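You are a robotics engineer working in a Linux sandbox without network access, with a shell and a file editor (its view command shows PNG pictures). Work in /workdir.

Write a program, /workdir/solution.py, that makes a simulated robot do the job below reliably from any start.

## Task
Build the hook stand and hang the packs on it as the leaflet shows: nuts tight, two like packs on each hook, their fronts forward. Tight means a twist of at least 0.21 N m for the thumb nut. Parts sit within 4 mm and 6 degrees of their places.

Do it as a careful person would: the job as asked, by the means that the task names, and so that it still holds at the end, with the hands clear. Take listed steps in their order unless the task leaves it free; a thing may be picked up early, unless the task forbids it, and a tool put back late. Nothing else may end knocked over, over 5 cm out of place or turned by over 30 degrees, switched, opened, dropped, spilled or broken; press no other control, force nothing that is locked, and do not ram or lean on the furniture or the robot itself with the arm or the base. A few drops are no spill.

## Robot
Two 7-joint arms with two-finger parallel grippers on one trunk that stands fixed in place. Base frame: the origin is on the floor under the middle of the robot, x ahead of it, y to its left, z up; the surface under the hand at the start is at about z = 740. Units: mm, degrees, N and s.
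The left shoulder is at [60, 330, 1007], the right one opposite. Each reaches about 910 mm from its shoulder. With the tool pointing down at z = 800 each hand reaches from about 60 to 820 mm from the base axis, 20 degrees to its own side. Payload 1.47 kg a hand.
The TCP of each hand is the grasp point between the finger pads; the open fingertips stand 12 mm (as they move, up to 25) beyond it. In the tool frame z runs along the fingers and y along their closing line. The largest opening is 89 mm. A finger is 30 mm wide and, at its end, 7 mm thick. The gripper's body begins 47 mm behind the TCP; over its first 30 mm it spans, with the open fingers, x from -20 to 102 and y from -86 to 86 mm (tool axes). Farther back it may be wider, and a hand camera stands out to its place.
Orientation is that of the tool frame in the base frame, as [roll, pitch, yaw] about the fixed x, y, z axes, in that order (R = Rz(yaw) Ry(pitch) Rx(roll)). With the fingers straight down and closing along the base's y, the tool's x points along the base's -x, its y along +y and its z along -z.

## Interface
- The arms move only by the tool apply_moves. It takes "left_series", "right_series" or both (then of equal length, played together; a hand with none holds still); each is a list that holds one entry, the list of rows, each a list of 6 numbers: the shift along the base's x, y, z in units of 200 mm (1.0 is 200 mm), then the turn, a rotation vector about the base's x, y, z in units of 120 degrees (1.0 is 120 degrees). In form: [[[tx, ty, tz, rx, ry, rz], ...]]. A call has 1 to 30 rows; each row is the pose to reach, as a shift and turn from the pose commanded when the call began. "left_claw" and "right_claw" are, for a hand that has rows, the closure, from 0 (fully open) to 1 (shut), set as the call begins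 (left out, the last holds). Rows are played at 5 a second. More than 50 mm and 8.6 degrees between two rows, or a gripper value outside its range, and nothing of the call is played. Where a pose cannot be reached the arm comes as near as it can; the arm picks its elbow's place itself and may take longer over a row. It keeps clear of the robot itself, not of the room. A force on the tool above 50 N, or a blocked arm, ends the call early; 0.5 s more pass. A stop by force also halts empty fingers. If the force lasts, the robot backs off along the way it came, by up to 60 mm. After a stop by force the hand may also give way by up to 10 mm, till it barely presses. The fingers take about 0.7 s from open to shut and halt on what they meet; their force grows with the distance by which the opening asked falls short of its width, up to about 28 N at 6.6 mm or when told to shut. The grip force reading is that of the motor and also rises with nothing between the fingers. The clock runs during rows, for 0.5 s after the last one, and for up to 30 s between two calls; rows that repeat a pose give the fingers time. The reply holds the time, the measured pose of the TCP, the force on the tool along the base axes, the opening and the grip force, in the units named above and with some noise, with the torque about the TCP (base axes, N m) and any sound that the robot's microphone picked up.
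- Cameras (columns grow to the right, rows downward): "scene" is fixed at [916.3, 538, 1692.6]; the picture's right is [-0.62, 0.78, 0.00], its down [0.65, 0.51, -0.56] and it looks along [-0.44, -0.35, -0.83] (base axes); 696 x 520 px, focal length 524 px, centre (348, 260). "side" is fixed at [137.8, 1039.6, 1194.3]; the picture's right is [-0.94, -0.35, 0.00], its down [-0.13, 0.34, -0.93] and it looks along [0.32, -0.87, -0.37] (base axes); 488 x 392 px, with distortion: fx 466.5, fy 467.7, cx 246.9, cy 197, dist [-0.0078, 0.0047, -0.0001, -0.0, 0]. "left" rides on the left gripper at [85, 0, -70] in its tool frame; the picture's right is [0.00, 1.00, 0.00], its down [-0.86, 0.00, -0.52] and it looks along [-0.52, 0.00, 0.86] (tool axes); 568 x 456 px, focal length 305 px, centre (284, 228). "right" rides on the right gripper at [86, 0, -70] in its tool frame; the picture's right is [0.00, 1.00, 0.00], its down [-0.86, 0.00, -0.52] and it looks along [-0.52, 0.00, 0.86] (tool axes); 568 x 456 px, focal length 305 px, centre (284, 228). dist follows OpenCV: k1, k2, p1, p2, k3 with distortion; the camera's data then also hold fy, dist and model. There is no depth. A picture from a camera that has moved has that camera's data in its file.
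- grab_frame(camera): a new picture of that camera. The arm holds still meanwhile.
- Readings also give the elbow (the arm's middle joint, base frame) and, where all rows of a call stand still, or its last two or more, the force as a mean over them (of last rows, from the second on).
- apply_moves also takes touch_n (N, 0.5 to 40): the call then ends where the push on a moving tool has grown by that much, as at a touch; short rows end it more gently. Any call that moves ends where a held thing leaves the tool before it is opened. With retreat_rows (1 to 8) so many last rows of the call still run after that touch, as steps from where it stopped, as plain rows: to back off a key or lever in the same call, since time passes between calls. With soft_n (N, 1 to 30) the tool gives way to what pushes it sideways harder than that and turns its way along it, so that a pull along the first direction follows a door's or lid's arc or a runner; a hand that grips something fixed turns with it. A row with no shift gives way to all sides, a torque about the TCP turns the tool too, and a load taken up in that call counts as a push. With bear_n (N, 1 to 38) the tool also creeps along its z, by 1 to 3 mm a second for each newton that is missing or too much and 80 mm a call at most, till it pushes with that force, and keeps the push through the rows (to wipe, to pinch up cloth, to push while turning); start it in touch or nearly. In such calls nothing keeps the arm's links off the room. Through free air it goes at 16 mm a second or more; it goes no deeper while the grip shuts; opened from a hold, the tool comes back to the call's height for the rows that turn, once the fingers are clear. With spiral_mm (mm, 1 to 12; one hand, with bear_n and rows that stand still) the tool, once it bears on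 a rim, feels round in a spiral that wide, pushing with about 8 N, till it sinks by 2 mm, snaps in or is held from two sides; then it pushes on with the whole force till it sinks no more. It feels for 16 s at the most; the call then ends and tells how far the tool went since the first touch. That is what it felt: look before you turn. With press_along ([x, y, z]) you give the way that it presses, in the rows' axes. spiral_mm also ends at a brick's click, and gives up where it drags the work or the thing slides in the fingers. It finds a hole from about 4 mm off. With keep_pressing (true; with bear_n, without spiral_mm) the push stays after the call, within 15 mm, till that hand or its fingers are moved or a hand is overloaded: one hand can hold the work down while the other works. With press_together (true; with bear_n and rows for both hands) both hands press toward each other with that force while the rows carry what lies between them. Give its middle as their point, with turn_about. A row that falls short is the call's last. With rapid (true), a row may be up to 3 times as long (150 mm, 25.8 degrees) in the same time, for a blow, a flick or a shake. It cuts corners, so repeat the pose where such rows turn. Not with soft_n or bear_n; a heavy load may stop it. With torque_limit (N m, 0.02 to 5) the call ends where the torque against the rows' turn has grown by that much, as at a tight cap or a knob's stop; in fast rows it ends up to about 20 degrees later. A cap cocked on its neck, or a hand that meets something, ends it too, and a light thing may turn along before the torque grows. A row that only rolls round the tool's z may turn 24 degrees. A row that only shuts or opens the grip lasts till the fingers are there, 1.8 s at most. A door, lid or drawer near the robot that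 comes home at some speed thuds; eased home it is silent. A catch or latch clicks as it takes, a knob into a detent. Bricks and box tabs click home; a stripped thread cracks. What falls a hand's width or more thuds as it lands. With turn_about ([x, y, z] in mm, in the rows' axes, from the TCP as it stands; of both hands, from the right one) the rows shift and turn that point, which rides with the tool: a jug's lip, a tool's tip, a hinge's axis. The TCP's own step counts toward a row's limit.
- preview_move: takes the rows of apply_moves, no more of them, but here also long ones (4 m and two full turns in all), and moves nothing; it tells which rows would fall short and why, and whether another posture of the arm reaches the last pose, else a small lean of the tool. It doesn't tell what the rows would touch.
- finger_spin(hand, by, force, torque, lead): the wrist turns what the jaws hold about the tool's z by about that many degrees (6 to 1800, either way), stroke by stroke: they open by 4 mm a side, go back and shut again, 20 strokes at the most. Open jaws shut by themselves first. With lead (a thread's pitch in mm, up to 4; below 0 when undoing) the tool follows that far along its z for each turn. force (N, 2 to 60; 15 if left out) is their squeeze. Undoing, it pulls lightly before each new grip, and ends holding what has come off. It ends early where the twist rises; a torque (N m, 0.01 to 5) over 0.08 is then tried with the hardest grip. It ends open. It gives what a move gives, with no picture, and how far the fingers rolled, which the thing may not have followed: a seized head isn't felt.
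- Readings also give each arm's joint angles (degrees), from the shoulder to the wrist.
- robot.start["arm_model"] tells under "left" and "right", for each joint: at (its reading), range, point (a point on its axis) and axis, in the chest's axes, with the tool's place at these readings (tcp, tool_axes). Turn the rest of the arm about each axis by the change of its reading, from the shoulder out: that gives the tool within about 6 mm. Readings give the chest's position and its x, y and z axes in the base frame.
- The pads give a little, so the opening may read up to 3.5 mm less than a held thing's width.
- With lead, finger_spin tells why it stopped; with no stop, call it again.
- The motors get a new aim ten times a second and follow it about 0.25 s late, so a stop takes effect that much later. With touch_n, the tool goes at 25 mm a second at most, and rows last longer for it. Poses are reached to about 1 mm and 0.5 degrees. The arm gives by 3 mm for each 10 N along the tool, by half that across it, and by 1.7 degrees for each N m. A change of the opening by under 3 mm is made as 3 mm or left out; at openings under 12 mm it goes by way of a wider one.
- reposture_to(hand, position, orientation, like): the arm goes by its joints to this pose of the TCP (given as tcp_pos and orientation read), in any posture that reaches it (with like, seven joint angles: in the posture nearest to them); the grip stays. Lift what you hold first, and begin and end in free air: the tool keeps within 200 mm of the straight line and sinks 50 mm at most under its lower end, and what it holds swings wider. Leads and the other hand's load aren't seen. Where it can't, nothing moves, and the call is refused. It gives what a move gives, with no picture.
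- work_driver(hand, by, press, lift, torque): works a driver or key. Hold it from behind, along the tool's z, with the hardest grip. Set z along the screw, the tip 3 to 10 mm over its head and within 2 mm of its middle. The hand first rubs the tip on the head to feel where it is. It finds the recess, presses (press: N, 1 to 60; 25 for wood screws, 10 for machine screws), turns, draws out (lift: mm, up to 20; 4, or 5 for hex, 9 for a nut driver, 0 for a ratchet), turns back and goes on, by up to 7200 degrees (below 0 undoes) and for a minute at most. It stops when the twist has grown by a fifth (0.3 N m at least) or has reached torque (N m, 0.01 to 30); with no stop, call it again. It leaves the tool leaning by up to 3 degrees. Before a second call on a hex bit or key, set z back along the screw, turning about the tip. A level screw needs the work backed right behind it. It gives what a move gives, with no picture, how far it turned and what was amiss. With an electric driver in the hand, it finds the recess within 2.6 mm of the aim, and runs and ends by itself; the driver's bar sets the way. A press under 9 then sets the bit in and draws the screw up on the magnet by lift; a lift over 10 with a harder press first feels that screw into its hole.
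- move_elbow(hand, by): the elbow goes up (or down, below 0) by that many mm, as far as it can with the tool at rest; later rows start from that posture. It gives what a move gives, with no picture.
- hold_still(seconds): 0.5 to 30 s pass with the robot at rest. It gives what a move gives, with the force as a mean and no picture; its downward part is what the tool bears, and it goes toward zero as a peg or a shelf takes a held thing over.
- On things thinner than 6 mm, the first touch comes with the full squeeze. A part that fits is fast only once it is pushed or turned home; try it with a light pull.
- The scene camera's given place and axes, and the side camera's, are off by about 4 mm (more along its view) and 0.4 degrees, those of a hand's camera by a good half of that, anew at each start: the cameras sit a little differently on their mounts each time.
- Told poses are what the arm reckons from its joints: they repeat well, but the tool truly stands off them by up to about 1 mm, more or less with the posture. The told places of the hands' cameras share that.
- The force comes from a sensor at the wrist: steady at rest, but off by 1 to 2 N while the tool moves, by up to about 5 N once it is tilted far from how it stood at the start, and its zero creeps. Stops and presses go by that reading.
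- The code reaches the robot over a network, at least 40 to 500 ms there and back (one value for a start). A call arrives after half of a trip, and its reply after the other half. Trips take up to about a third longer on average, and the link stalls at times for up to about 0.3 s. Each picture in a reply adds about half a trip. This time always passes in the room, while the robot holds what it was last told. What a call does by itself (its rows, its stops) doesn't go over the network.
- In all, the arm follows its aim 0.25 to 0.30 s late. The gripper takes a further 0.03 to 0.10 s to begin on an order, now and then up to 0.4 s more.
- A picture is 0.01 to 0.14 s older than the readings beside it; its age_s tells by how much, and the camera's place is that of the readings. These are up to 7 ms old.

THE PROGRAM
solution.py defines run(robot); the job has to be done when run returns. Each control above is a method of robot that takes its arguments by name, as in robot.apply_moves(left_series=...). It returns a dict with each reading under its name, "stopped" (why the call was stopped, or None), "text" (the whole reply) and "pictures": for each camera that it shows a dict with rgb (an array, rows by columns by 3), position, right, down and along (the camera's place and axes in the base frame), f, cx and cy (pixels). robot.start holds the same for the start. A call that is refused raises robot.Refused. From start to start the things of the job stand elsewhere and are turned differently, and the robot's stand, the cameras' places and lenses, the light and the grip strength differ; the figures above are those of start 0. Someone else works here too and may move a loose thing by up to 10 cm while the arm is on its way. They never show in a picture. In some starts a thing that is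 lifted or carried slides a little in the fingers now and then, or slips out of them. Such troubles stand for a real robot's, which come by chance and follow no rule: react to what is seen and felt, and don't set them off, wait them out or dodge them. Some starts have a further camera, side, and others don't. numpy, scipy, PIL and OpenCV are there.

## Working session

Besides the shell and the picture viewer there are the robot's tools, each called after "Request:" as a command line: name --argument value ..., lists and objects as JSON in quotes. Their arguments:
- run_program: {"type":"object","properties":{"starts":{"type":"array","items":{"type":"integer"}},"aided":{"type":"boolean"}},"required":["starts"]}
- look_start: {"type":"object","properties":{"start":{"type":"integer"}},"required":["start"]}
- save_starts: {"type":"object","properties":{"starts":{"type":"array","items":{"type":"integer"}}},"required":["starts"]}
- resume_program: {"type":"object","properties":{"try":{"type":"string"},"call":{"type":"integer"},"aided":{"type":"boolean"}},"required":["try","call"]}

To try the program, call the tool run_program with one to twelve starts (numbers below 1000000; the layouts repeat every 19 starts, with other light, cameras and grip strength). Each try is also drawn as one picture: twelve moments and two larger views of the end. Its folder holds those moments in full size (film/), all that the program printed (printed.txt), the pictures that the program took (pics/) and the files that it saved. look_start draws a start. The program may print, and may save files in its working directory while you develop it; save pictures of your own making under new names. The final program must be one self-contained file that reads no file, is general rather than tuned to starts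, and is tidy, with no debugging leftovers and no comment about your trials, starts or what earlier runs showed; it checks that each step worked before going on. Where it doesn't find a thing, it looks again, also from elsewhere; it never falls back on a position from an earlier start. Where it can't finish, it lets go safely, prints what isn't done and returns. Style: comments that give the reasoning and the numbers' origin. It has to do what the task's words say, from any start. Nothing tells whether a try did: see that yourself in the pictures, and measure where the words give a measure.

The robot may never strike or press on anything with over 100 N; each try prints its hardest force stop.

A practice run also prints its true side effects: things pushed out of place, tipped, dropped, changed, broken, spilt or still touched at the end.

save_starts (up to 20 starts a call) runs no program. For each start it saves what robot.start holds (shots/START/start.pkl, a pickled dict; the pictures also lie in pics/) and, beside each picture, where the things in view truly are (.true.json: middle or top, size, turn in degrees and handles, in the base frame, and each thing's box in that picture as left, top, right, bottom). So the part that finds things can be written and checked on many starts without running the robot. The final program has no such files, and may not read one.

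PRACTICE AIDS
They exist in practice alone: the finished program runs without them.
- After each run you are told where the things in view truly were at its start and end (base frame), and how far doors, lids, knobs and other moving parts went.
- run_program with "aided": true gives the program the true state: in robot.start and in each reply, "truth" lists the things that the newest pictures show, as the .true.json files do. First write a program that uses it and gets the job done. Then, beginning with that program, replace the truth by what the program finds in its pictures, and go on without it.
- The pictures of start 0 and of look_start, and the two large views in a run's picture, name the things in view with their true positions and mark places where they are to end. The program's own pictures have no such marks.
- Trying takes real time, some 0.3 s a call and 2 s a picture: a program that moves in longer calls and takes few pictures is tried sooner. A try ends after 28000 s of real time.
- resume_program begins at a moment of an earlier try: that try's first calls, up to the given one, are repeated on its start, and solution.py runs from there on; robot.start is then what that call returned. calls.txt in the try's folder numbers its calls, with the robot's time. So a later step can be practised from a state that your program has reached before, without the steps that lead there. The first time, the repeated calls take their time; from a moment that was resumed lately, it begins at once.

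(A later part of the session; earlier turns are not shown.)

```bash
cd /workdir; wc -l src/*.py; cat src/f_plan.py
```

```text
   223 src/a_geom.py
   187 src/b_parts.py
   171 src/c_fit.py
   467 src/d_find.py
   222 src/e_arm.py
   676 src/f_plan.py
   306 src/g_scout.py
   368 src/h_build.py
  2620 total


# ---------------------------------------------------------------- room to move

ROOMY = 15.0                     # clearance on the way; things are known to about 3 mm, and the arm cuts corners a little
SNUG = 1.8                       # least clearance at a grip: 1 mm for the arm and 0.8 for the measurement
SWAY = 4.2                       # if need be, a hanging pack is brushed aside by this much, less SNUG
OVER_ALL = TABLE + 110           # above a standing pack, wherever someone may have put it
OVER_FLAT = TABLE + 45           # above whatever lies flat
FOREARM = 65.0                   # radius of the wrist and the forearm
STEEPEST = 72                    # degrees; if the hand leans more than this, its body meets the table
HOVER = 55.0                     # the hand comes and goes along its fingers for this far


class World:
    """The things on the table, as far as they are known."""

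    def __init__(self, things=(), table=None):
        self.things, self.table = list(things), table

    def known(self, *without):
        return [t for t in self.things if t not in without]

    def loose(self, *without):
        """The parts that have not been built in."""
        return [t for t in self.known(*without) if t.kind.loose and not t.slot]

    def bodies(self, *without):
        return [(t.shape, t.T) for t in self.known(*without)]

    def gap(self, shape, poses, without=(), enough=ROOMY):
        """The least distance of a shape, at any of these poses, from the things."""
        for T, thing in itertools.product(poses, self.known(*without)):
            if enough > -3:
                sway = SWAY if thing.slot and thing.shape is PACK else 0
                enough = gap(shape, T, thing.shape, thing.T, enough - sway) + sway
        return enough

    def margin(self, V):
        """The distance of points from the table's top, and from the wall at its far edge."""
        return min(V[:, 2].min() - TABLE, self.table.V[:, 0].max() - V[:, 0].max() if self.table else np.inf)

    def hand_room(self, opening, poses, without=(), enough=ROOMY):
        hand = hand_shape(opening)[0]
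        return self.gap(hand, poses, without, min(enough, *(self.margin(carry(T, hand.V)) for T in poses)))

    def swing_room(self, a, b, T):
        """The room for the fingers to go from one opening to another; a thing may stand between them."""
        return min(self.hand_room(w, [T]) for w in (a, b, *range(0, int(OPEN), 18)) if min(a, b) <= w <= max(a, b))

    def caught(self, thing):
        """For a hook whose wire passes through the board's rail: the point where it does, in the hook's frame."""
        wire = np.linspace(WIRE[0], WIRE[1], 30)
        for board in (t for t in self.things if t.shape is BOARD and thing.shape is HOOK):
            inside = BOARD.solids[1].distance(carry(inv(board.T) @ thing.T, wire)) < -1
            if inside.sum() > 3:
                return tuple(wire[inside].mean(0))
        return None

    def arm_room(self, arm, q):
        points = arm.joints.forward(q)[1]
        P = np.linspace(points[4], points[3], 5)
        return min([P[:, 2].min() - TABLE] + [t.shape.distance(carry(inv(t.T), P)).min() for t in self.things]) - FOREARM

    def clearance(self, arm, T, opening):
        """The room round the hand and its load with the tool at T, and how far they are over the height to travel at."""
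        bodies, held = [(hand_shape(opening)[0], T)], []
        if arm.load:
            held.append(arm.load.thing)
            bodies.append((arm.load.thing.shape, T @ inv(arm.load.G)))
        V, floor = np.vstack([carry(S, shape.V) for shape, S in bodies]), OVER_ALL
        if held and len(self.things) == sum(STOCK.values()):
            # A load stays low wherever no tall thing can have been put: one may be moved by 100 mm, and is 60 wide.
            tall = [t.middle[:2] for t in self.loose(*held) if carry(t.T, t.shape.V)[:, 2].max() > OVER_FLAT - 10]
            floor = np.where((norm(V[:, None, :2] - np.reshape(tall, (-1, 2))) < 140).any(1), OVER_ALL, OVER_FLAT)
        return min(self.margin(V), *(self.gap(shape, [S], held) for shape, S in bodies)), (V[:, 2] - floor).min()

    def lookout(self, arm, thing, distances, earlier, then=None):
        """A pose from which the camera sees the thing well, and from another side than in the earlier views."""
        k, point = arm.joints, thing.middle
        P = carry(thing.T, thing.shape.hull[::len(thing.shape.hull) // 24])
        held = [arm.load.thing] if arm.load else []
        others = [(t.shape, t.T) for t in self.known(thing, *held) if t.shape not in (BASE, BOARD)]
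        here, next_stop = k.polar(arm.aim, arm.q), None if then is None else k.polar(then)
        options = []
        for spin, (back, oblique) in itertools.product(range(0, 360, 20), ((0, 0), (15, 1.0), (-20, 0.7))):
            R = turn(EZ, spin) @ turn(EY, back) @ DOWN
            along = R @ MOUNT[:3, 2]
            # Costs are in seconds of travel. Two views tell the depth well when they are 40 degrees apart.
            alike = sum(0.4 * max(40 - angle(along, point - v.origin), 0) for v in earlier)
            for i, distance in enumerate(distances):
                T = pose(point - distance * along - R @ MOUNT[:3, 3], R)
                u = k.polar(T)
                travel = k.rows_between(here, u) + (0 if then is None else 0.6 * k.rows_between(u, next_stop))
                options.append((0.2 * travel + oblique + alike + 2.5 * i, T))
        best = np.inf, None
        for cost, T in sorted(options, key=lambda o: o[0]):
            if cost >= best[0]:
                break
            q = k.solve(T, 14)
            if q is None or self.arm_room(arm, q) < 5:
                continue
            room, height = self.clearance(arm, T, arm.opening if held else OPEN)
            if room >= ROOMY and height > -5 and (held or self.swing_room(0, OPEN, T) > 8):
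                origin = carry(T, MOUNT[:3, 3])
                hidden = np.any([shape.entry(S, origin, P - origin) < 0.97 for shape, S in others], 0)
                # One picture must show a face of a pack well, and of a hanging one its front.
                facing = unit([origin, *(v.origin for v in earlier)] - point) @ thing.T[:3, 1]
                edge_on = thing.shape is PACK and len(earlier) > 0 and max(-facing if thing.slot else abs(facing)) < 0.33
                best = min(best, (cost + 12 * np.mean(hidden) + 6 * edge_on, T), key=lambda o: o[0])
        return best[1]

    def spots(self, thing, near, shun=()):
        """Free places on the table, well spread, those on the way between the near points first."""
        P = np.array(list(itertools.product(GRID_X[::10], GRID_Y[::10], [TABLE + 5])))
        P = P[self.table.distance(P) < -60]
        free = np.min([t.shape.distance(carry(inv(t.T), P)) for t in self.known(thing)], 0)
        cost = sum(norm(P - p) for p in near) + 6 * np.maximum(130 - free, 0) + np.maximum(P[:, 0] - 600, 0)
        cost[np.any([free < 45] + [norm(P - p) < 170 for p in shun], 0)] = np.inf
        for _ in range(14):
            p = P[cost.argmin()]
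            if np.isfinite(cost.min()):
                yield p[:2]
            cost[norm(P - p) < 100] = np.inf


class Router:
    """Finds a way from where an arm is to a goal. A way is a list of polar poses (see Kinematics.polar)."""

    def __init__(self, world, arm, goal):
        self.world, self.arm, self.joints, self.goal = world, arm, arm.joints, goal
        self.a, self.b = arm.joints.polar(arm.aim, arm.q), arm.joints.polar(goal, arm.joints.solve(goal, -1))
        self.ends = [(T[:2, 3], *world.clearance(arm, T, arm.opening)) for T in (arm.aim, goal)]

    def free(self, u):
        T = self.joints.unpolar(u)
        room, height = self.world.clearance(self.arm, T, self.arm.opening)
        # Near the two ends, little more room can be asked for than there is at them.
        near = [(norm(T[:2, 3] - xy), *rest) for xy, *rest in self.ends]
        if (room < min(ROOMY, *(min(r, 7) + 0.3 * d for d, r, h in near)) - 1.5
                or height < min(0, *(h + 1.5 * max(d - 30, 0) for d, r, h in near)) - 3):
            return False
        q = self.joints.solve(T, -1)
        return q is not None and self.world.arm_room(self.arm, q) > -5

    def stations(self, way, per_row=2):
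        """Even steps along a way, less its first pose."""
        return [w for u, v in zip(way, way[1:])
                for w in np.linspace(u, v, per_row * int(np.ceil(self.joints.rows_between(u, v))) + 1)[1:]]

    def passable(self, way):
        stations = self.stations(way)
        return all(self.free(u) for first in (2, 0, 1, 3) for u in stations[first::4])

    def low_way(self, aside):
        """The lowest way over a track that bends aside by so much. It climbs as late, and sinks as early, as it can."""
        a, b = (self.joints.unpolar(u)[:3, 3] for u in (self.a, self.b))
        via = np.r_[self.joints.polar(pose((a + b) / 2 + aside * unit(np.cross(EZ, b - a))))[:2], (self.a + self.b)[2:] / 2]
        track = [self.a, via, self.b] if aside else [self.a, self.b]
        way = np.array([self.a] + self.stations([u * (1, 1, 0, 1, 1, 1) for u in track])[:-1] + [self.b])
        i, j = 0, len(way) - 1
        while j - i > 1:
            z = min(way[i, 2], way[j, 2])
            i, j, n = (i + 1, j, i + 1) if way[i, 2] == z else (i, j - 1, j - 1)
            way[n, 2] = z
            while not self.free(way[n]):
                way[n, 2] += 15
                if way[n, 2] > 1150:
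                    return None
        way[:, 2] = ndimage.maximum_filter1d(way[:, 2], 3)
        return [self.a, *way, self.b]

    def risk(self, way):
        """What slips out bounces about as far as it has fallen, and must not get over the table's edge."""
        load = self.arm.load
        poses = [self.joints.unpolar(u) @ inv(load.G) for u in self.stations(way, 1)]
        falls = np.array([lowest(load.thing.shape, T) - TABLE + 15 for T in poses])
        return (np.exp(np.minimum(self.world.table.distance(np.array(poses)[:, :3, 3]) / falls, 1)) + falls / 600).sum()

    def grow(self, tree, target):
        """Extends the nearest of these ways toward the target, as far as it is free."""
        way = min(tree, key=lambda way: self.joints.rows_between(way[-1], target))
        tree.append(way + list(itertools.takewhile(self.free, self.stations([way[-1], target])))[-1:])
        return tree[-1]

    def explore(self):
        """Ways grown from both ends toward random poses till they meet, with the needless corners left out."""
        random, trees = np.random.default_rng(0), [[[self.a]], [[self.b]]]
        for i in range(300):
            shares = random.random(3)[[0, 0, 0, 1, 2, 2]]
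            target = self.a + (self.b - self.a) * shares + random.normal(0, (110, 14, 0, 25, 10, 10))
            target[2:4] = random.uniform(min(self.a[2], self.b[2]), 1150), np.clip(target[3], -160, 160)
            if i % 5 > 2:
                # Small steps up and back lead out of a narrow place.
                end = trees[i % 2][random.integers(len(trees[i % 2]))][-1]
                target = end + random.normal((-20, 0, 40, 0, 0, 0), (40, 4, 25, 10, 8, 8))
            one = self.grow(trees[i % 2], target)
            other = self.grow(trees[1 - i % 2], one[-1])
            if np.allclose(one[-1], other[-1]):
                way, short = (one + other[-2::-1])[::-1 if i % 2 else 1], [self.a]
                while len(way) > 1:
                    way = way[next((n for n in range(len(way) - 1, 1, -1) if self.passable([way[0], way[n]])), 1):]
                    short.append(way[0])
                yield short
                trees = [[[self.a]], [[self.b]]]

    def ways(self):
        if self.arm.load:
            yield from sorted(filter(None, map(self.low_way, (0, -80, 80, -170, 170))), key=self.risk)
        for z in np.arange(min(self.a[2], self.b[2]), 1160, 30):
            yield [self.a, *(np.r_[u[:2], max(u[2], z), u[3:]] for u in (self.a, self.b)), self.b]
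        yield from self.explore()

    def rows(self):
        """The poses to play, or None. The arm tells whether it gets through them from the posture that it is in."""
        for way in itertools.islice(filter(self.passable, self.ways()), 4):
            poses = [self.arm.aim] + [self.joints.unpolar(u) for u in self.stations(way, 1)[:-1]] + [self.goal]
            steps = np.diff(np.array(poses)[:, :3, 3], axis=0)
            # A repeated row at each corner keeps the lagging arm from cutting it.
            corners = [False] + [norm(unit(s) - unit(t)) * norm(s) > 15 for s, t in zip(steps, steps[1:])] + [False]
            if self.arm.gets_through(poses[1:]):
                return line([T for T, corner in zip(poses, corners) for _ in range(1 + corner)], 49, 8.4)
        return None


# ---------------------------------------------------------------- where parts go

class Slot:
    """A part's place on its mates.

    way: the poses in the mate's frame that the part passes on its way in;
    slack: how far short of the last one it may come to rest; steepest: how far the tool may lean there.
    """

    def __init__(self, name, kind, colour, mates, way, slack=2.5, steepest=60):
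        self.name, self.kind, self.colour, self.mates = name, KINDS[kind], colour, mates
        self.way, self.slack, self.steepest = way, slack, steepest
        self.thing, self.steps, self.troubles, self.misfits = None, 0, 0, 0
        self.fast, self.later = kind != 'nut', []
        for mate in mates:
            mate.later.append(self)

    @property
    def pinned(self):
        """Whether later parts hold this one in."""
        return any(slot.thing for slot in self.later)

    def error(self):
        """How far the part is off its place: mm at its middle, and degrees."""
        T, want = self.thing.T, self.poses()[-1]
        return self.kind.differ(T, want)[0], min(apart(T @ S, want)[1] for S in self.kind.alike)

    def within(self, share=1.0):
        """Whether the part is in this share of the task's 4 mm and 6 degrees."""
        return bool(np.all(np.less(self.error(), (4 * share, 6 * share))))

    def poses(self):
        frame = self.mates[0].thing.T
        if len(self.mates) == 2:
            # The bar goes on the two studs, wherever the posts' play has left them.
            a, b = (carry(m.thing.T, POST_TOP * EZ) for m in self.mates)
            frame = flat_pose(*((a + b) / 2 - POST_TOP * EZ), heading(b - a))
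        # Parts stay upright on a mate that leans: a pack about its hole, the others about their foot.
        pivot = PACK_HOLE * EZ * (self.kind.shape is PACK)
        return [flat_pose(*carry(frame @ P, pivot), yaw_of(frame)) @ pose(R=P[:3, :3]) @ pose(-pivot) for P in self.way]

    def carried(self):
< truncated lines 278-440 >
... first of these that exists; the later ones are not worked out."""
    return next(filter(None, options), None)


def cheapest(legs):
    return min(filter(None, legs), key=lambda leg: leg.cost, default=None)


class Planner:
    """Ways to move one thing. Costs are roughly seconds, with more for leaning, tight or awkward grips."""

    def __init__(self, world, thing, arm_costs, failures):
        self.world, self.thing, self.kind, self.arm_costs, self.failures = world, thing, thing.kind, arm_costs, failures
        self.grips, self.answers = GRIPS[thing.kind], {}

    def once(self, key, work):
        if key not in self.answers:
            self.answers[key] = work()
        return self.answers[key]

    def leaning(self, place):
        """Grips.leaning at a pose or a goal. Slots, and a hook that is caught in the rail, need a sure grip."""
        if not isinstance(place, np.ndarray):
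            T, steepest, sure = place.poses()[-1], place.steepest, place.mates
        elif place is self.thing.T and self.world.caught(self.thing):
            T, steepest, sure = place, 15, True
        else:
            T, steepest, sure = place, STEEPEST, False
        costs = self.once((T[2].round(3).tobytes(), steepest), lambda: self.grips.leaning(T, steepest))
        return np.where(np.arange(costs.shape[1]) < self.grips.sure, costs, np.inf) if sure else costs

    def room(self, opening, poses):
        return self.world.hand_room(opening, poses, [self.thing], 6.0)

    def cramp(self, room, in_slot):
        """The cost of having little room. Between hanging packs it means that a neighbour is brushed."""
        return (6 - room) * (3.0 if in_slot and self.kind.shape is PACK else 0.8)

    def distrust(self, arm, tool):
        """The cost of coming close to a pose at which this arm has had a setback."""
        return 5 * sum(a is arm and np.all(np.less(apart(F, tool), (60, 20))) for a, F in self.failures)

    def postures(self, arm, grip, poses, leaning, spares):
        """(cost, twin) for each of the part's like turns in which the hand has room, and the arm reaches all these poses."""
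        found = []
        for i in np.flatnonzero(np.isfinite(leaning)):
            cost, tools = leaning[i], [T @ self.kind.alike[i] @ grip.G for T in poses]
            rooms = (self.once((tools[-1].tobytes(), spare), lambda: self.room(grip.width + spare, tools[-1:])) for spare in spares)
            if len(found) < 4 and all(room >= SNUG for room in rooms):
                for tool in tools:
                    q = arm.joints.solve(tool)
                    if q is None or self.world.arm_room(arm, q) < 0:
                        break
                    cost += (0.12 * max(abs(q[6]) - 135, 0) + 0.004 * abs(q[6]) + 0.15 * max(60 - q[3], 0)) / len(poses)
                    cost += self.distrust(arm, tool)
                else:
                    found.append((cost, self.kind.alike[i]))
        return sorted(found, key=lambda f: f[0])

    def take(self, arm, grip, T, leaning):
        """(cost, twin, opening, hover distance, the hand's first steps with the thing) for taking it at T, or None."""
        slot = self.thing.slot if T is self.thing.T else None
        for cost, S in self.postures(arm, grip, [T], leaning, (7, 0))[:4]:
            tool = T @ S @ grip.G
            # A part leaves its slot the way it came. A thing under the hooks is drawn out low.
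            exits = ([(HOVER, [P[:3, 3] - T[:3, 3] for P in slot.poses()[-2::-1]])] if slot else [(HOVER, [42 * EZ])]
                     + [(130, [8 * EZ, 8 * EZ - far * unit(tool[:3, 2] * (1, 1, 0))]) for far in (60, 130) if tool[2, 2] > -0.95])
            spares = [(6, 0)] if slot and self.kind.shape is PACK else [(16, 0), (10, 1.5), (7, 3)]
            for (hover, away), (spare, tight) in itertools.product(exits, spares):
                out = line([tool] + [shifted(tool, d) for d in away], 15)
                if not (slot or self.once((T.tobytes(), np.round(away).tobytes()), lambda: self.comes_out(T, away))):
                    continue
                room = min(self.room(grip.width + spare, line([backed(tool, hover + 15), tool], 15)), self.room(grip.width, out))
                ends = backed(tool, hover), out[-1]
                if room >= SNUG and all(arm.joints.solve(P, 6) is not None for P in ends) and self.grips.fits(grip):
                    return cost + tight + self.cramp(room, slot) + 0.02 * norm(away[-1][:2]), S, grip.width + spare, hover, away
        return None

    def comes_out(self, T, away):
        """Whether the thing is free after these steps, with nothing over it, and meets nothing on the level part of them."""
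        steps = [shifted(T, d) for d in away]
        above = [shifted(steps[-1], z * EZ) for z in range(0, 101, 20)]
        return (self.world.gap(self.kind.shape, above, [self.thing], 6) > 2
                and self.world.gap(self.kind.shape, line(steps, 10), [self.thing], 6) > -1)

    def give(self, arm, grip, goal, leaning):
        """(cost, twin, opening) for bringing the thing to the goal and letting go, or None."""
        poses = goal.carried()
        built = [t for t in self.world.things if t.slot and goal.mates] + [self.thing]
        if self.once(goal, lambda: self.world.gap(self.kind.shape, poses, built, 25)) < (2 if goal.mates else 25):
            return None
        for cost, S in self.postures(arm, grip, [poses[0], poses[-1]], leaning, (0,))[:4]:
            tools = [P @ S @ grip.G for P in poses]
            room = self.room(grip.width, line(tools[::-1], 15) + tools[-1:])
            if room < SNUG or arm.joints.solve(backed(tools[-1], HOVER), 6) is None or not self.grips.fits(grip):
                continue
            for spare, tight in [(4.5, 0.5)] if goal.mates and self.kind.shape is PACK else [(12, 0), (6.5, 0.5)]:
                out = self.room(grip.width + spare, line([backed(tools[-1], HOVER + 15), tools[-1]], 15))
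                if min(room, out) >= (SNUG if tight else min(room, 5)):
                    return cost + tight + self.cramp(min(room, out), goal.mates), S, grip.width + spare
        return None

    def ask(self, arm, i, place, leaning):
        """take at a pose or give at a goal, worked out once only."""
        question, key = (self.take, place.tobytes()) if isinstance(place, np.ndarray) else (self.give, place)
        return self.once((arm, i, key), lambda: question(arm, self.grips.all[i], place, leaning[:, i]))

    def possible(self, place):
        """Whether any grip takes the thing at this pose, or gives it at this goal."""
        leaning = self.leaning(place)
        costs = leaning.min(0) + self.grips.costs
        grips = np.argsort(costs)[:np.isfinite(costs).sum()]
        return any(self.ask(arm, i, place, leaning) for i in grips for arm in self.arm_costs)

    def leg(self, T, goal):
        """The cheapest leg from the pose T to the goal, or None."""
        here, there, end = self.leaning(T), self.leaning(goal), goal.poses()[-1]
        least = self.grips.costs + here.min(0) + there.min(0)
        arms = [arm for arm in self.arm_costs if self.nearby(arm, T) and self.nearby(arm, end)]
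        options = [(least[i] + self.arm_costs[arm], i, arm) for i in np.flatnonzero(np.isfinite(least)) for arm in arms]
        # What will be asked again comes first: the present pose, or else the slot. Any one spot is not worth a long search.
        questions = [(T, here), (goal, there)][::-1 if T is not self.thing.T and goal.mates else 1]
        best, patience = None, np.inf if T is self.thing.T and goal.mates else 40
        for cost, i, arm in sorted(options, key=lambda o: o[0]):
            if patience <= 0 or (best and cost > best.cost - 1):
                break
            if self.ask(arm, i, *questions[0]):
                patience -= 1
                if self.ask(arm, i, *questions[1]):
                    leg = Leg(arm, self.thing, self.grips.all[i], goal, self.ask(arm, i, T, here), self.ask(arm, i, goal, there))
                    leg.cost += self.arm_costs[arm]
                    best = cheapest([best, leg])
        return best

    @staticmethod
    def nearby(arm, T):
        return norm((T[:3, 3] - arm.joints.shoulder)[:2]) < 960 and arm.side * T[1, 3] > -330

    def spots(self, xy, R):
        """The thing lying at xy in this way, at all headings that differ."""
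        for yaw in range(0, 360 // len(self.kind.alike) if abs(R[2, 2]) > 0.99 else 360, 30):
            T = self.kind.resting(turn(EZ, yaw) @ R, xy, TABLE)
            if self.world.table.distance(carry(T, self.kind.shape.V)).max() < -25:
                yield Spot(T)

    def legs_to(self, T, xy, R):
        turning = angle(T[2, :3], R[2]) > 45
        return filter(None, (self.leg(T, Spot(spot.T, spare)) for spot in self.spots(xy, R) for spare in (0, 6)[:1 + turning]))

    def detour(self, slot):
        """A leg to a spot from which the slot can be reached; or else to one from which a better way of lying can."""
        thing, stations = self.thing, self.grips.stations
        for rank, R in enumerate(stations):
            found = []
            near = [thing.middle, (480, 0, TABLE) if rank else slot.poses()[0][:3, 3]]
            for n, xy in enumerate(itertools.islice(self.world.spots(thing, near), 4 if rank else 12)):
                for first in sorted(self.legs_to(thing.T, xy, R), key=lambda leg: leg.cost)[:3 if rank else 12]:
                    onward = (leg for better in stations[:rank] for leg in self.legs_to(first.goal.T, xy, better))
                    second = first if R is TIPPING_OVER else self.leg(first.goal.T, slot) or next(onward, None)
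                    found += [(first.cost + second.cost + n, first)] if second else []
                if found and (n or rank):
                    break
            if found:
                return min(found, key=lambda f: f[0])[1]
        return None

    def first_leg(self, slot):
        """The next leg toward the slot, or None."""
        if not (self.possible(slot) and self.possible(self.thing.T)):
            return None
        return self.leg(self.thing.T, slot) or self.detour(slot)

    def aside(self, shun):
        """A leg to a free spot away from these points, where the thing lies as well as it can."""
        places = list(itertools.islice(self.world.spots(self.thing, [self.thing.middle], shun), 6))
        return first_of(cheapest(self.legs_to(self.thing.T, xy, R)) for R in self.grips.stations for xy in places)

    def flat_tops(self):
        """Points on the thing's top with 8 mm of level surface round them."""
        span, origin = np.arange(-self.kind.radius, self.kind.radius + 8, 4) - 4, self.thing.middle + 2000 * EZ
        rays = grid(span, span, [-2000])
        P = origin + np.minimum(self.kind.shape.entry(self.thing.T, origin, rays), 2)[:, None] * rays
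        z = P[:, 2].reshape(len(span), -1)
        return P[((ndimage.maximum_filter(z, 3) - ndimage.minimum_filter(z, 3) < 3) & (z > TABLE + 10)).ravel()]

    def strokes(self):
        """(cost, shift) for the straight slides that leave more room round the thing for a hand, best first."""
        thing, world = self.thing, self.world

        def cramped(d):
            P = thing.middle + d + np.outer((25, 70, 130), EZ)
            room = np.min([t.shape.distance(carry(inv(t.T), P)) for t in world.known(thing) if t.shape not in (BASE, BOARD)], 0)
            far = min(norm((P[0] - arm.joints.shoulder)[:2]) for arm in self.arm_costs) - 650
            return np.maximum(80 - room, 0).mean() + max(far, 0) + max(world.table.distance(P[0]) + 60, 0)

        raised = shifted(thing.T, 2 * EZ)
        least = min(world.gap(thing.shape, [raised], [thing]), 1) - 0.7
        shifts = [far * turn(EZ, a)[:, 0] for a in range(0, 360, 15) for far in (30, 60, 110)]
        return sorted(((0.5 * cramped(d) + 0.02 * norm(d), d) for d in shifts if cramped(d) < cramped(0 * EZ) - 5
                       and world.gap(thing.shape, line([raised, shifted(raised, d)], 8), [thing]) > least), key=lambda s: s[0])

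    def drag(self):
        """A leg in which the shut fingertips press on the thing and draw it into the open; they need less room than a grip."""
        thing, tops, strokes, best = self.thing, self.flat_tops(), self.strokes(), None
        if not (len(tops) and strokes):
            return None
        corners = grid((-15, 15), (-7, 7), [fingertip(0)])
        tilts = 0, 15, 30, 45, 60, 70
        for tilt, bearing, roll, bold in itertools.product(tilts, range(0, 360, 20), range(0, 360, 45), (0, 0.5, 2)):
            R = turn(EZ, bearing) @ turn(EY, tilt) @ tool_axes(roll)
            # The hand comes from this bearing. It presses on the middle if it can, and else on the near edge.
            toward = tops - thing.middle
            point = tops[np.argmin(norm(toward[:, :2]) - bold * toward @ turn(EZ, bearing)[:, 0] * 2)]
            heights = corners @ R[2]
            tool = pose(point - R @ corners[heights < heights.min() + 1].mean(0), R)
            over, cost = shifted(tool, 12 * EZ), 0.12 * tilt + 0.1 * norm((point - thing.middle)[:2])
            coming = line([backed(over, 130), over], 15)
            hopeless = best and cost + strokes[0][0] > best.cost - 1
            if hopeless or self.room(0, [tool]) < 3 or self.world.hand_room(0, coming[::-1], (), 4) < 3:
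                continue
            for arm, (more, d) in itertools.product(self.arm_costs, strokes[:20]):
                total, ends = cost + more + self.arm_costs[arm], [coming[0], tool, shifted(tool, d), shifted(coming[4], d)]
                total += self.distrust(arm, tool)
                better = best is None or total < best.cost
                if better and all(self.reaches(arm, T) for T in ends) and self.room(0, line(ends[1:], 12)) >= 3:
                    take, give = (total, np.eye(4), 0, 115, [d]), (0, np.eye(4), 0)
                    best = Leg(arm, thing, Grip(inv(thing.T) @ tool, 0), Spot(shifted(thing.T, d)), take, give)
        return best

    def reaches(self, arm, T):
        q = self.once((arm, T.tobytes()), lambda: arm.joints.solve(T, 6))
        return q is not None and self.world.arm_room(arm, q) > 0

    def lay_down(self, arm):
        """A leg to a free spot for the thing as the arm now holds it."""
        grip = Grip(arm.load.G, arm.load.width)
        self.grips.answers[grip] = True
        for xy in self.world.spots(self.thing, [self.thing.middle]):
            legs = []
            for rank, R in enumerate(self.grips.stations + self.kind.rests):
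                for spot in self.spots(xy, R):
                    tilts = np.array([angle((spot.T @ S @ grip.G)[:3, 2], -EZ) for S in self.kind.alike])
                    give = self.give(arm, grip, spot, np.where(tilts < STEEPEST, 0.12 * tilts + 6 * rank, np.inf))
                    legs += [Leg(arm, self.thing, grip, spot, (0,) * 5, give)] if give else []
            if legs:
                return cheapest(legs)
        return None
```

```bash
cd /workdir; sed -n 276,442p src/f_plan.py
```

```text
    """

    mates, slack, steepest = [], 10.0, STEEPEST

    def __init__(self, T, spare=0.0):
        self.T, self.spare = T, spare

    def poses(self):
        return [shifted(self.T, 30 * EZ), shifted(self.T, self.spare * EZ)]

    carried = poses


def way_down(x, y, *heights):
    return [pose((x, y, z)) for z in heights]


def pack_way(row, lean):
    """The middle of the hole follows the wire, and sinks till the hole's rim lies on it. The pack comes leaning back.

    Left to itself it hangs with its foot 1.2 degrees back, so it is let go like that and does not swing.
    """
    on_wire = np.array([0, row, np.interp(row, WIRE[::-1, 1], WIRE[::-1, 2])])
    holes = [WIRE[2] + (0, -23, 1), WIRE[2] + (0, -4, 1), WIRE[2], WIRE[1], on_wire, on_wire - (HOLE_R - WIRE_R) * EZ]
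    leans = -lean * np.array([1, 0.7, 0.6, 0.4, 0, 0]) + (0, 0, 0, 0, 1.2, 1.2)
    return [pose(p, turn(EX, a)) @ pose(-PACK_HOLE * EZ) for p, a in zip(holes, leans)]


def sagged(T):
    """The pose of a hook that bears a pack: it has tipped over the bar's front edge."""
    return turned(T, turn(T[:3, 0], SAG - np.degrees(np.arcsin(T[2, 1]))), carry(T, (0, -7.9, SADDLE_ROOF)))


def leaflet_steps(base):
    """The slots in the leaflet's order: base, posts, bar, nuts, hooks, back row, front row."""
    ground = Slot('base', 'base', 'green', [], [])
    ground.thing, base.slot, base.placed = base, ground, True
    posts = [Slot(f'{side} post', 'post', 'grey', [ground], way_down(x, SOCKET_Y, SOCKET_TOP + 14, PLATE), slack=10)
             for side, x in (('left', -SOCKET_X), ('right', SOCKET_X))]
    # A bar that was lying on its side is brought with the hand level.
    bar = Slot('crossbar', 'bar', 'green', posts, way_down(0, 0, POST_TOP + 14, POST_SHOULDER), slack=5, steepest=90)
    # The thread takes the nut 5 to 7 mm over the bar; beside the stud it would stop at 11.5.
    nuts = [Slot(post.name.replace('post', 'nut'), 'nut', 'dark', [post], way_down(0, 0, POST_TOP + 14, POST_SHOULDER + BAR_TOP),
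                 slack=9.3, steepest=4) for post in posts]
    hooks = [Slot(f'hook {i + 1}', 'hook', 'dark', [bar], way_down(x, 0, BAR_TOP + 17, BAR_TOP - SADDLE_ROOF))
             for i, x in enumerate(HOOK_X)]
    # Where the wires point away from the robot, the arm only reaches round their tips with the hand leaning toward it.
    lean = 16 * max(-base.T[0, 1], 0)
    packs = [Slot(f'{name} {colour} pack', 'pack', colour, [hook], pack_way(row, lean), slack=3.0)
             for name, row in zip(('back', 'front'), ROWS) for colour, hook in zip(COLOURS, hooks)]
    bar.later += nuts
    for back, front in zip(packs, packs[len(hooks):]):
        back.later.append(front)
    return posts + [bar] + nuts + hooks + packs


# ---------------------------------------------------------------- grips

class Grip:
    """A way to hold a thing: G is the tool's pose in its frame."""

    def __init__(self, G, width, cost=0.0):
        self.G, self.width, self.cost = G, width, cost


class Grips:
    """All ways to hold one kind of thing, and the ways (best first) to lay it on the table between two grips.

    A family of grips is (points between the pads, the closing line, the width, {(offset, reach): cost}, a further cost).
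    The fingers come from any side of the closing line; their ends reach so far past the point, and stand off it sideways.
    Only sure grips put a part in its place; makeshift ones get it out of a corner or turn it over.
    """

    def __init__(self, kind, stations, sure, makeshift):
        self.kind, self.stations, self.all, self.sure = kind, stations, [], 0
        for families, step in ((sure, 7.5), (makeshift, 15.0)):
            self.sure = len(self.all)
            for (points, axis, width, holds, extra), a, side in itertools.product(families, np.arange(0, 360, step), (1, -1)):
                y, z = side * axis, turn(axis, a) @ (EY if axis is EZ else -EZ)
                R = np.c_[np.cross(y, z), y, z]
                self.all += [Grip(pose(point + R @ (offset, 0, reach - fingertip(width)), R), width, cost + extra)
                             for point, ((offset, reach), cost) in itertools.product(points, holds.items())]
        self.along = np.array([g.G[:3, 2] for g in self.all])
        self.corners = np.array([carry(g.G, hand_shape(g.width + 7)[0].V) for g in self.all], np.float32)
        self.costs = np.array([g.cost for g in self.all])
        self.answers = {}

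    def leaning(self, T, steepest):
        """For each twin of the pose and each grip, the cost of the hand's lean; inf if it is too steep or in the table."""
        costs = []
        for S in (T @ S for S in self.kind.alike):
            tilt = np.degrees(np.arccos(np.clip(-self.along @ S[2, :3], -1, 1)))
            free = tilt < steepest + 1
            free[free] = (self.corners[free] @ S[2, :3]).min(1) + S[2, 3] > TABLE + SNUG
            costs.append(np.where(free, 0.12 * tilt + 0.001 * tilt ** 2, np.inf))
        return np.array(costs)

    def fits(self, grip):
        """Whether the fingers get there without meeting the rest of the thing."""
        if grip not in self.answers:
            hands = [(hand_shape(grip.width + spare)[0], backed(grip.G, back))
                     for spare, back in ((4, 0), (16, 0), (10, 15), (10, 35))]
            self.answers[grip] = all(gap(*hand, self.kind.shape, np.eye(4), 2) > 1.3 for hand in hands)
        return self.answers[grip]


def grid(xs, ys, zs):
    return np.array(list(itertools.product(xs, ys, zs)), float)


def central(costs):
    return {(0, reach): cost for reach, cost in costs.items()}


# The pads' ends and corners reach where a leaning hand cannot go deeper. They always cover 4 mm round the point.
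BY_THE_TIPS = {(0, 9): 0, (0, 4): 1.5, (10, 9): 1, (-10, 9): 1, (10, 4): 2.5, (-10, 4): 2.5}
# A bar on its ribs falls on its side once it is tipped by over 30 degrees.
TIPPING_OVER = turn(EX, 135)
# Hanging packs are 14 mm apart, so only the fingers' thin last 7.5 mm may go between them, and hardly open there.
GRIPS = {g.kind: g for g in (
    Grips(KINDS['post'], [lying(EX)],
          [([(0, 0, 110)], EX, 16, central({12: 0}), 0), (grid([0], (-4, 4), (118, 88)), EX, 16, BY_THE_TIPS, 3)],
          [(grid([0], (-4, 4), (8, 35, 62)), EX, 16, BY_THE_TIPS, 6)]),
    Grips(KINDS['bar'], [lying(EZ), lying(EY), TIPPING_OVER, lying(-EZ)],
          [([(0, 0, 10)], EY, 16, central({6.5: 0, 2: 2}), 0), (grid([18.5], (-3, 3), [12.1]), EZ, 24.2, BY_THE_TIPS, 3)],
          [(grid((0, 66), [0], (4, 16)), EY, 16, BY_THE_TIPS, 6), (grid([84.5], (-4, 4), [12.1]), EZ, 24.2, BY_THE_TIPS, 8)]),
    Grips(KINDS['nut'], [lying(EZ), lying(EX), lying(-EZ)],
          [([(0, 0, 11.5)], EY, 27, central({7: 0, 3: 2.5}), 0)],
          [(grid([0], [0], (8.5, 14.5)), EY, 27, BY_THE_TIPS, 3), ([(0, 0, 9)], EZ, NUT_TOP, BY_THE_TIPS, 8)]),
    Grips(KINDS['hook'], [lying(up) for up in (EZ, EX, -EX, -EY, -EZ)],
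          [([(0, 0, 21)], EY, 22.8, central({8.5: 0, 2: 2, -4: 4}), 0),
           (grid([0], (0, 5.5), [25]), EX, 19.8, central({12: 0, 5: 1, 0: 3}), 3)],
          [(grid((-6, 6), [0], (5, 16, 27.5)), EY, 22.8, BY_THE_TIPS, 5), (grid([0], (-7, 7), [27]), EX, 19.8, BY_THE_TIPS, 5),
           (grid([0], (-10, 10), (5, 15)), EX, 19.8, BY_THE_TIPS, 8)]
          + [([(0, -30, 6.9), (0, -56, 7.8)], axis, 2 * WIRE_R, BY_THE_TIPS, 10) for axis in (EX, EZ)]),
    Grips(KINDS['pack'], [lying(up) for up in (EZ, EY, -EY, EX, -EX)],
          [([(0, -5, 64.5)], EX, 51.8, central({10: 0, 4: 0.5, 1: 6}), 0),
           ([(0, -9, 64.5)], EX, 51.8, central({4: 1, 1: 6.5}), 0),
           ([(0, 0, 50)], EX, 51.8, central({5: 3, -4: 5}), 0), ([(0, 0, 45)], EY, 21.8, central({10: 3, 0: 5}), 0)],
          [(grid([0], (-6, 6), (8, 36, 64)), EX, 51.8, BY_THE_TIPS, 6),
           (grid((-20, 20), [0], (8, 36, 64)), EY, 21.8, BY_THE_TIPS, 6)]))}


class Leg:
    """One arm takes a thing with one grip and brings it to a goal."""

    def __init__(self, arm, thing, grip, goal, take, give):
        self.arm, self.thing, self.grip, self.goal = arm, thing, grip, goal
        take_cost, self.before, self.wide, self.hover, self.away = take
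        give_cost, self.after, self.release = give
        self.cost = grip.cost + take_cost + give_cost + (0 if goal.mates else 0.5 * goal.spare)


def first_of(options):
    """The first of these that exists; the later ones are not worked out."""
    return next(filter(None, options), None)


def cheapest(legs):
    return min(filter(None, legs), key=lambda leg: leg.cost, default=None)


class Planner:
    """Ways to move one thing. Costs are roughly seconds, with more for leaning, tight or awkward grips."""

    def __init__(self, world, thing, arm_costs, failures):
        self.world, self.thing, self.kind, self.arm_costs, self.failures = world, thing, thing.kind, arm_costs, failures
```

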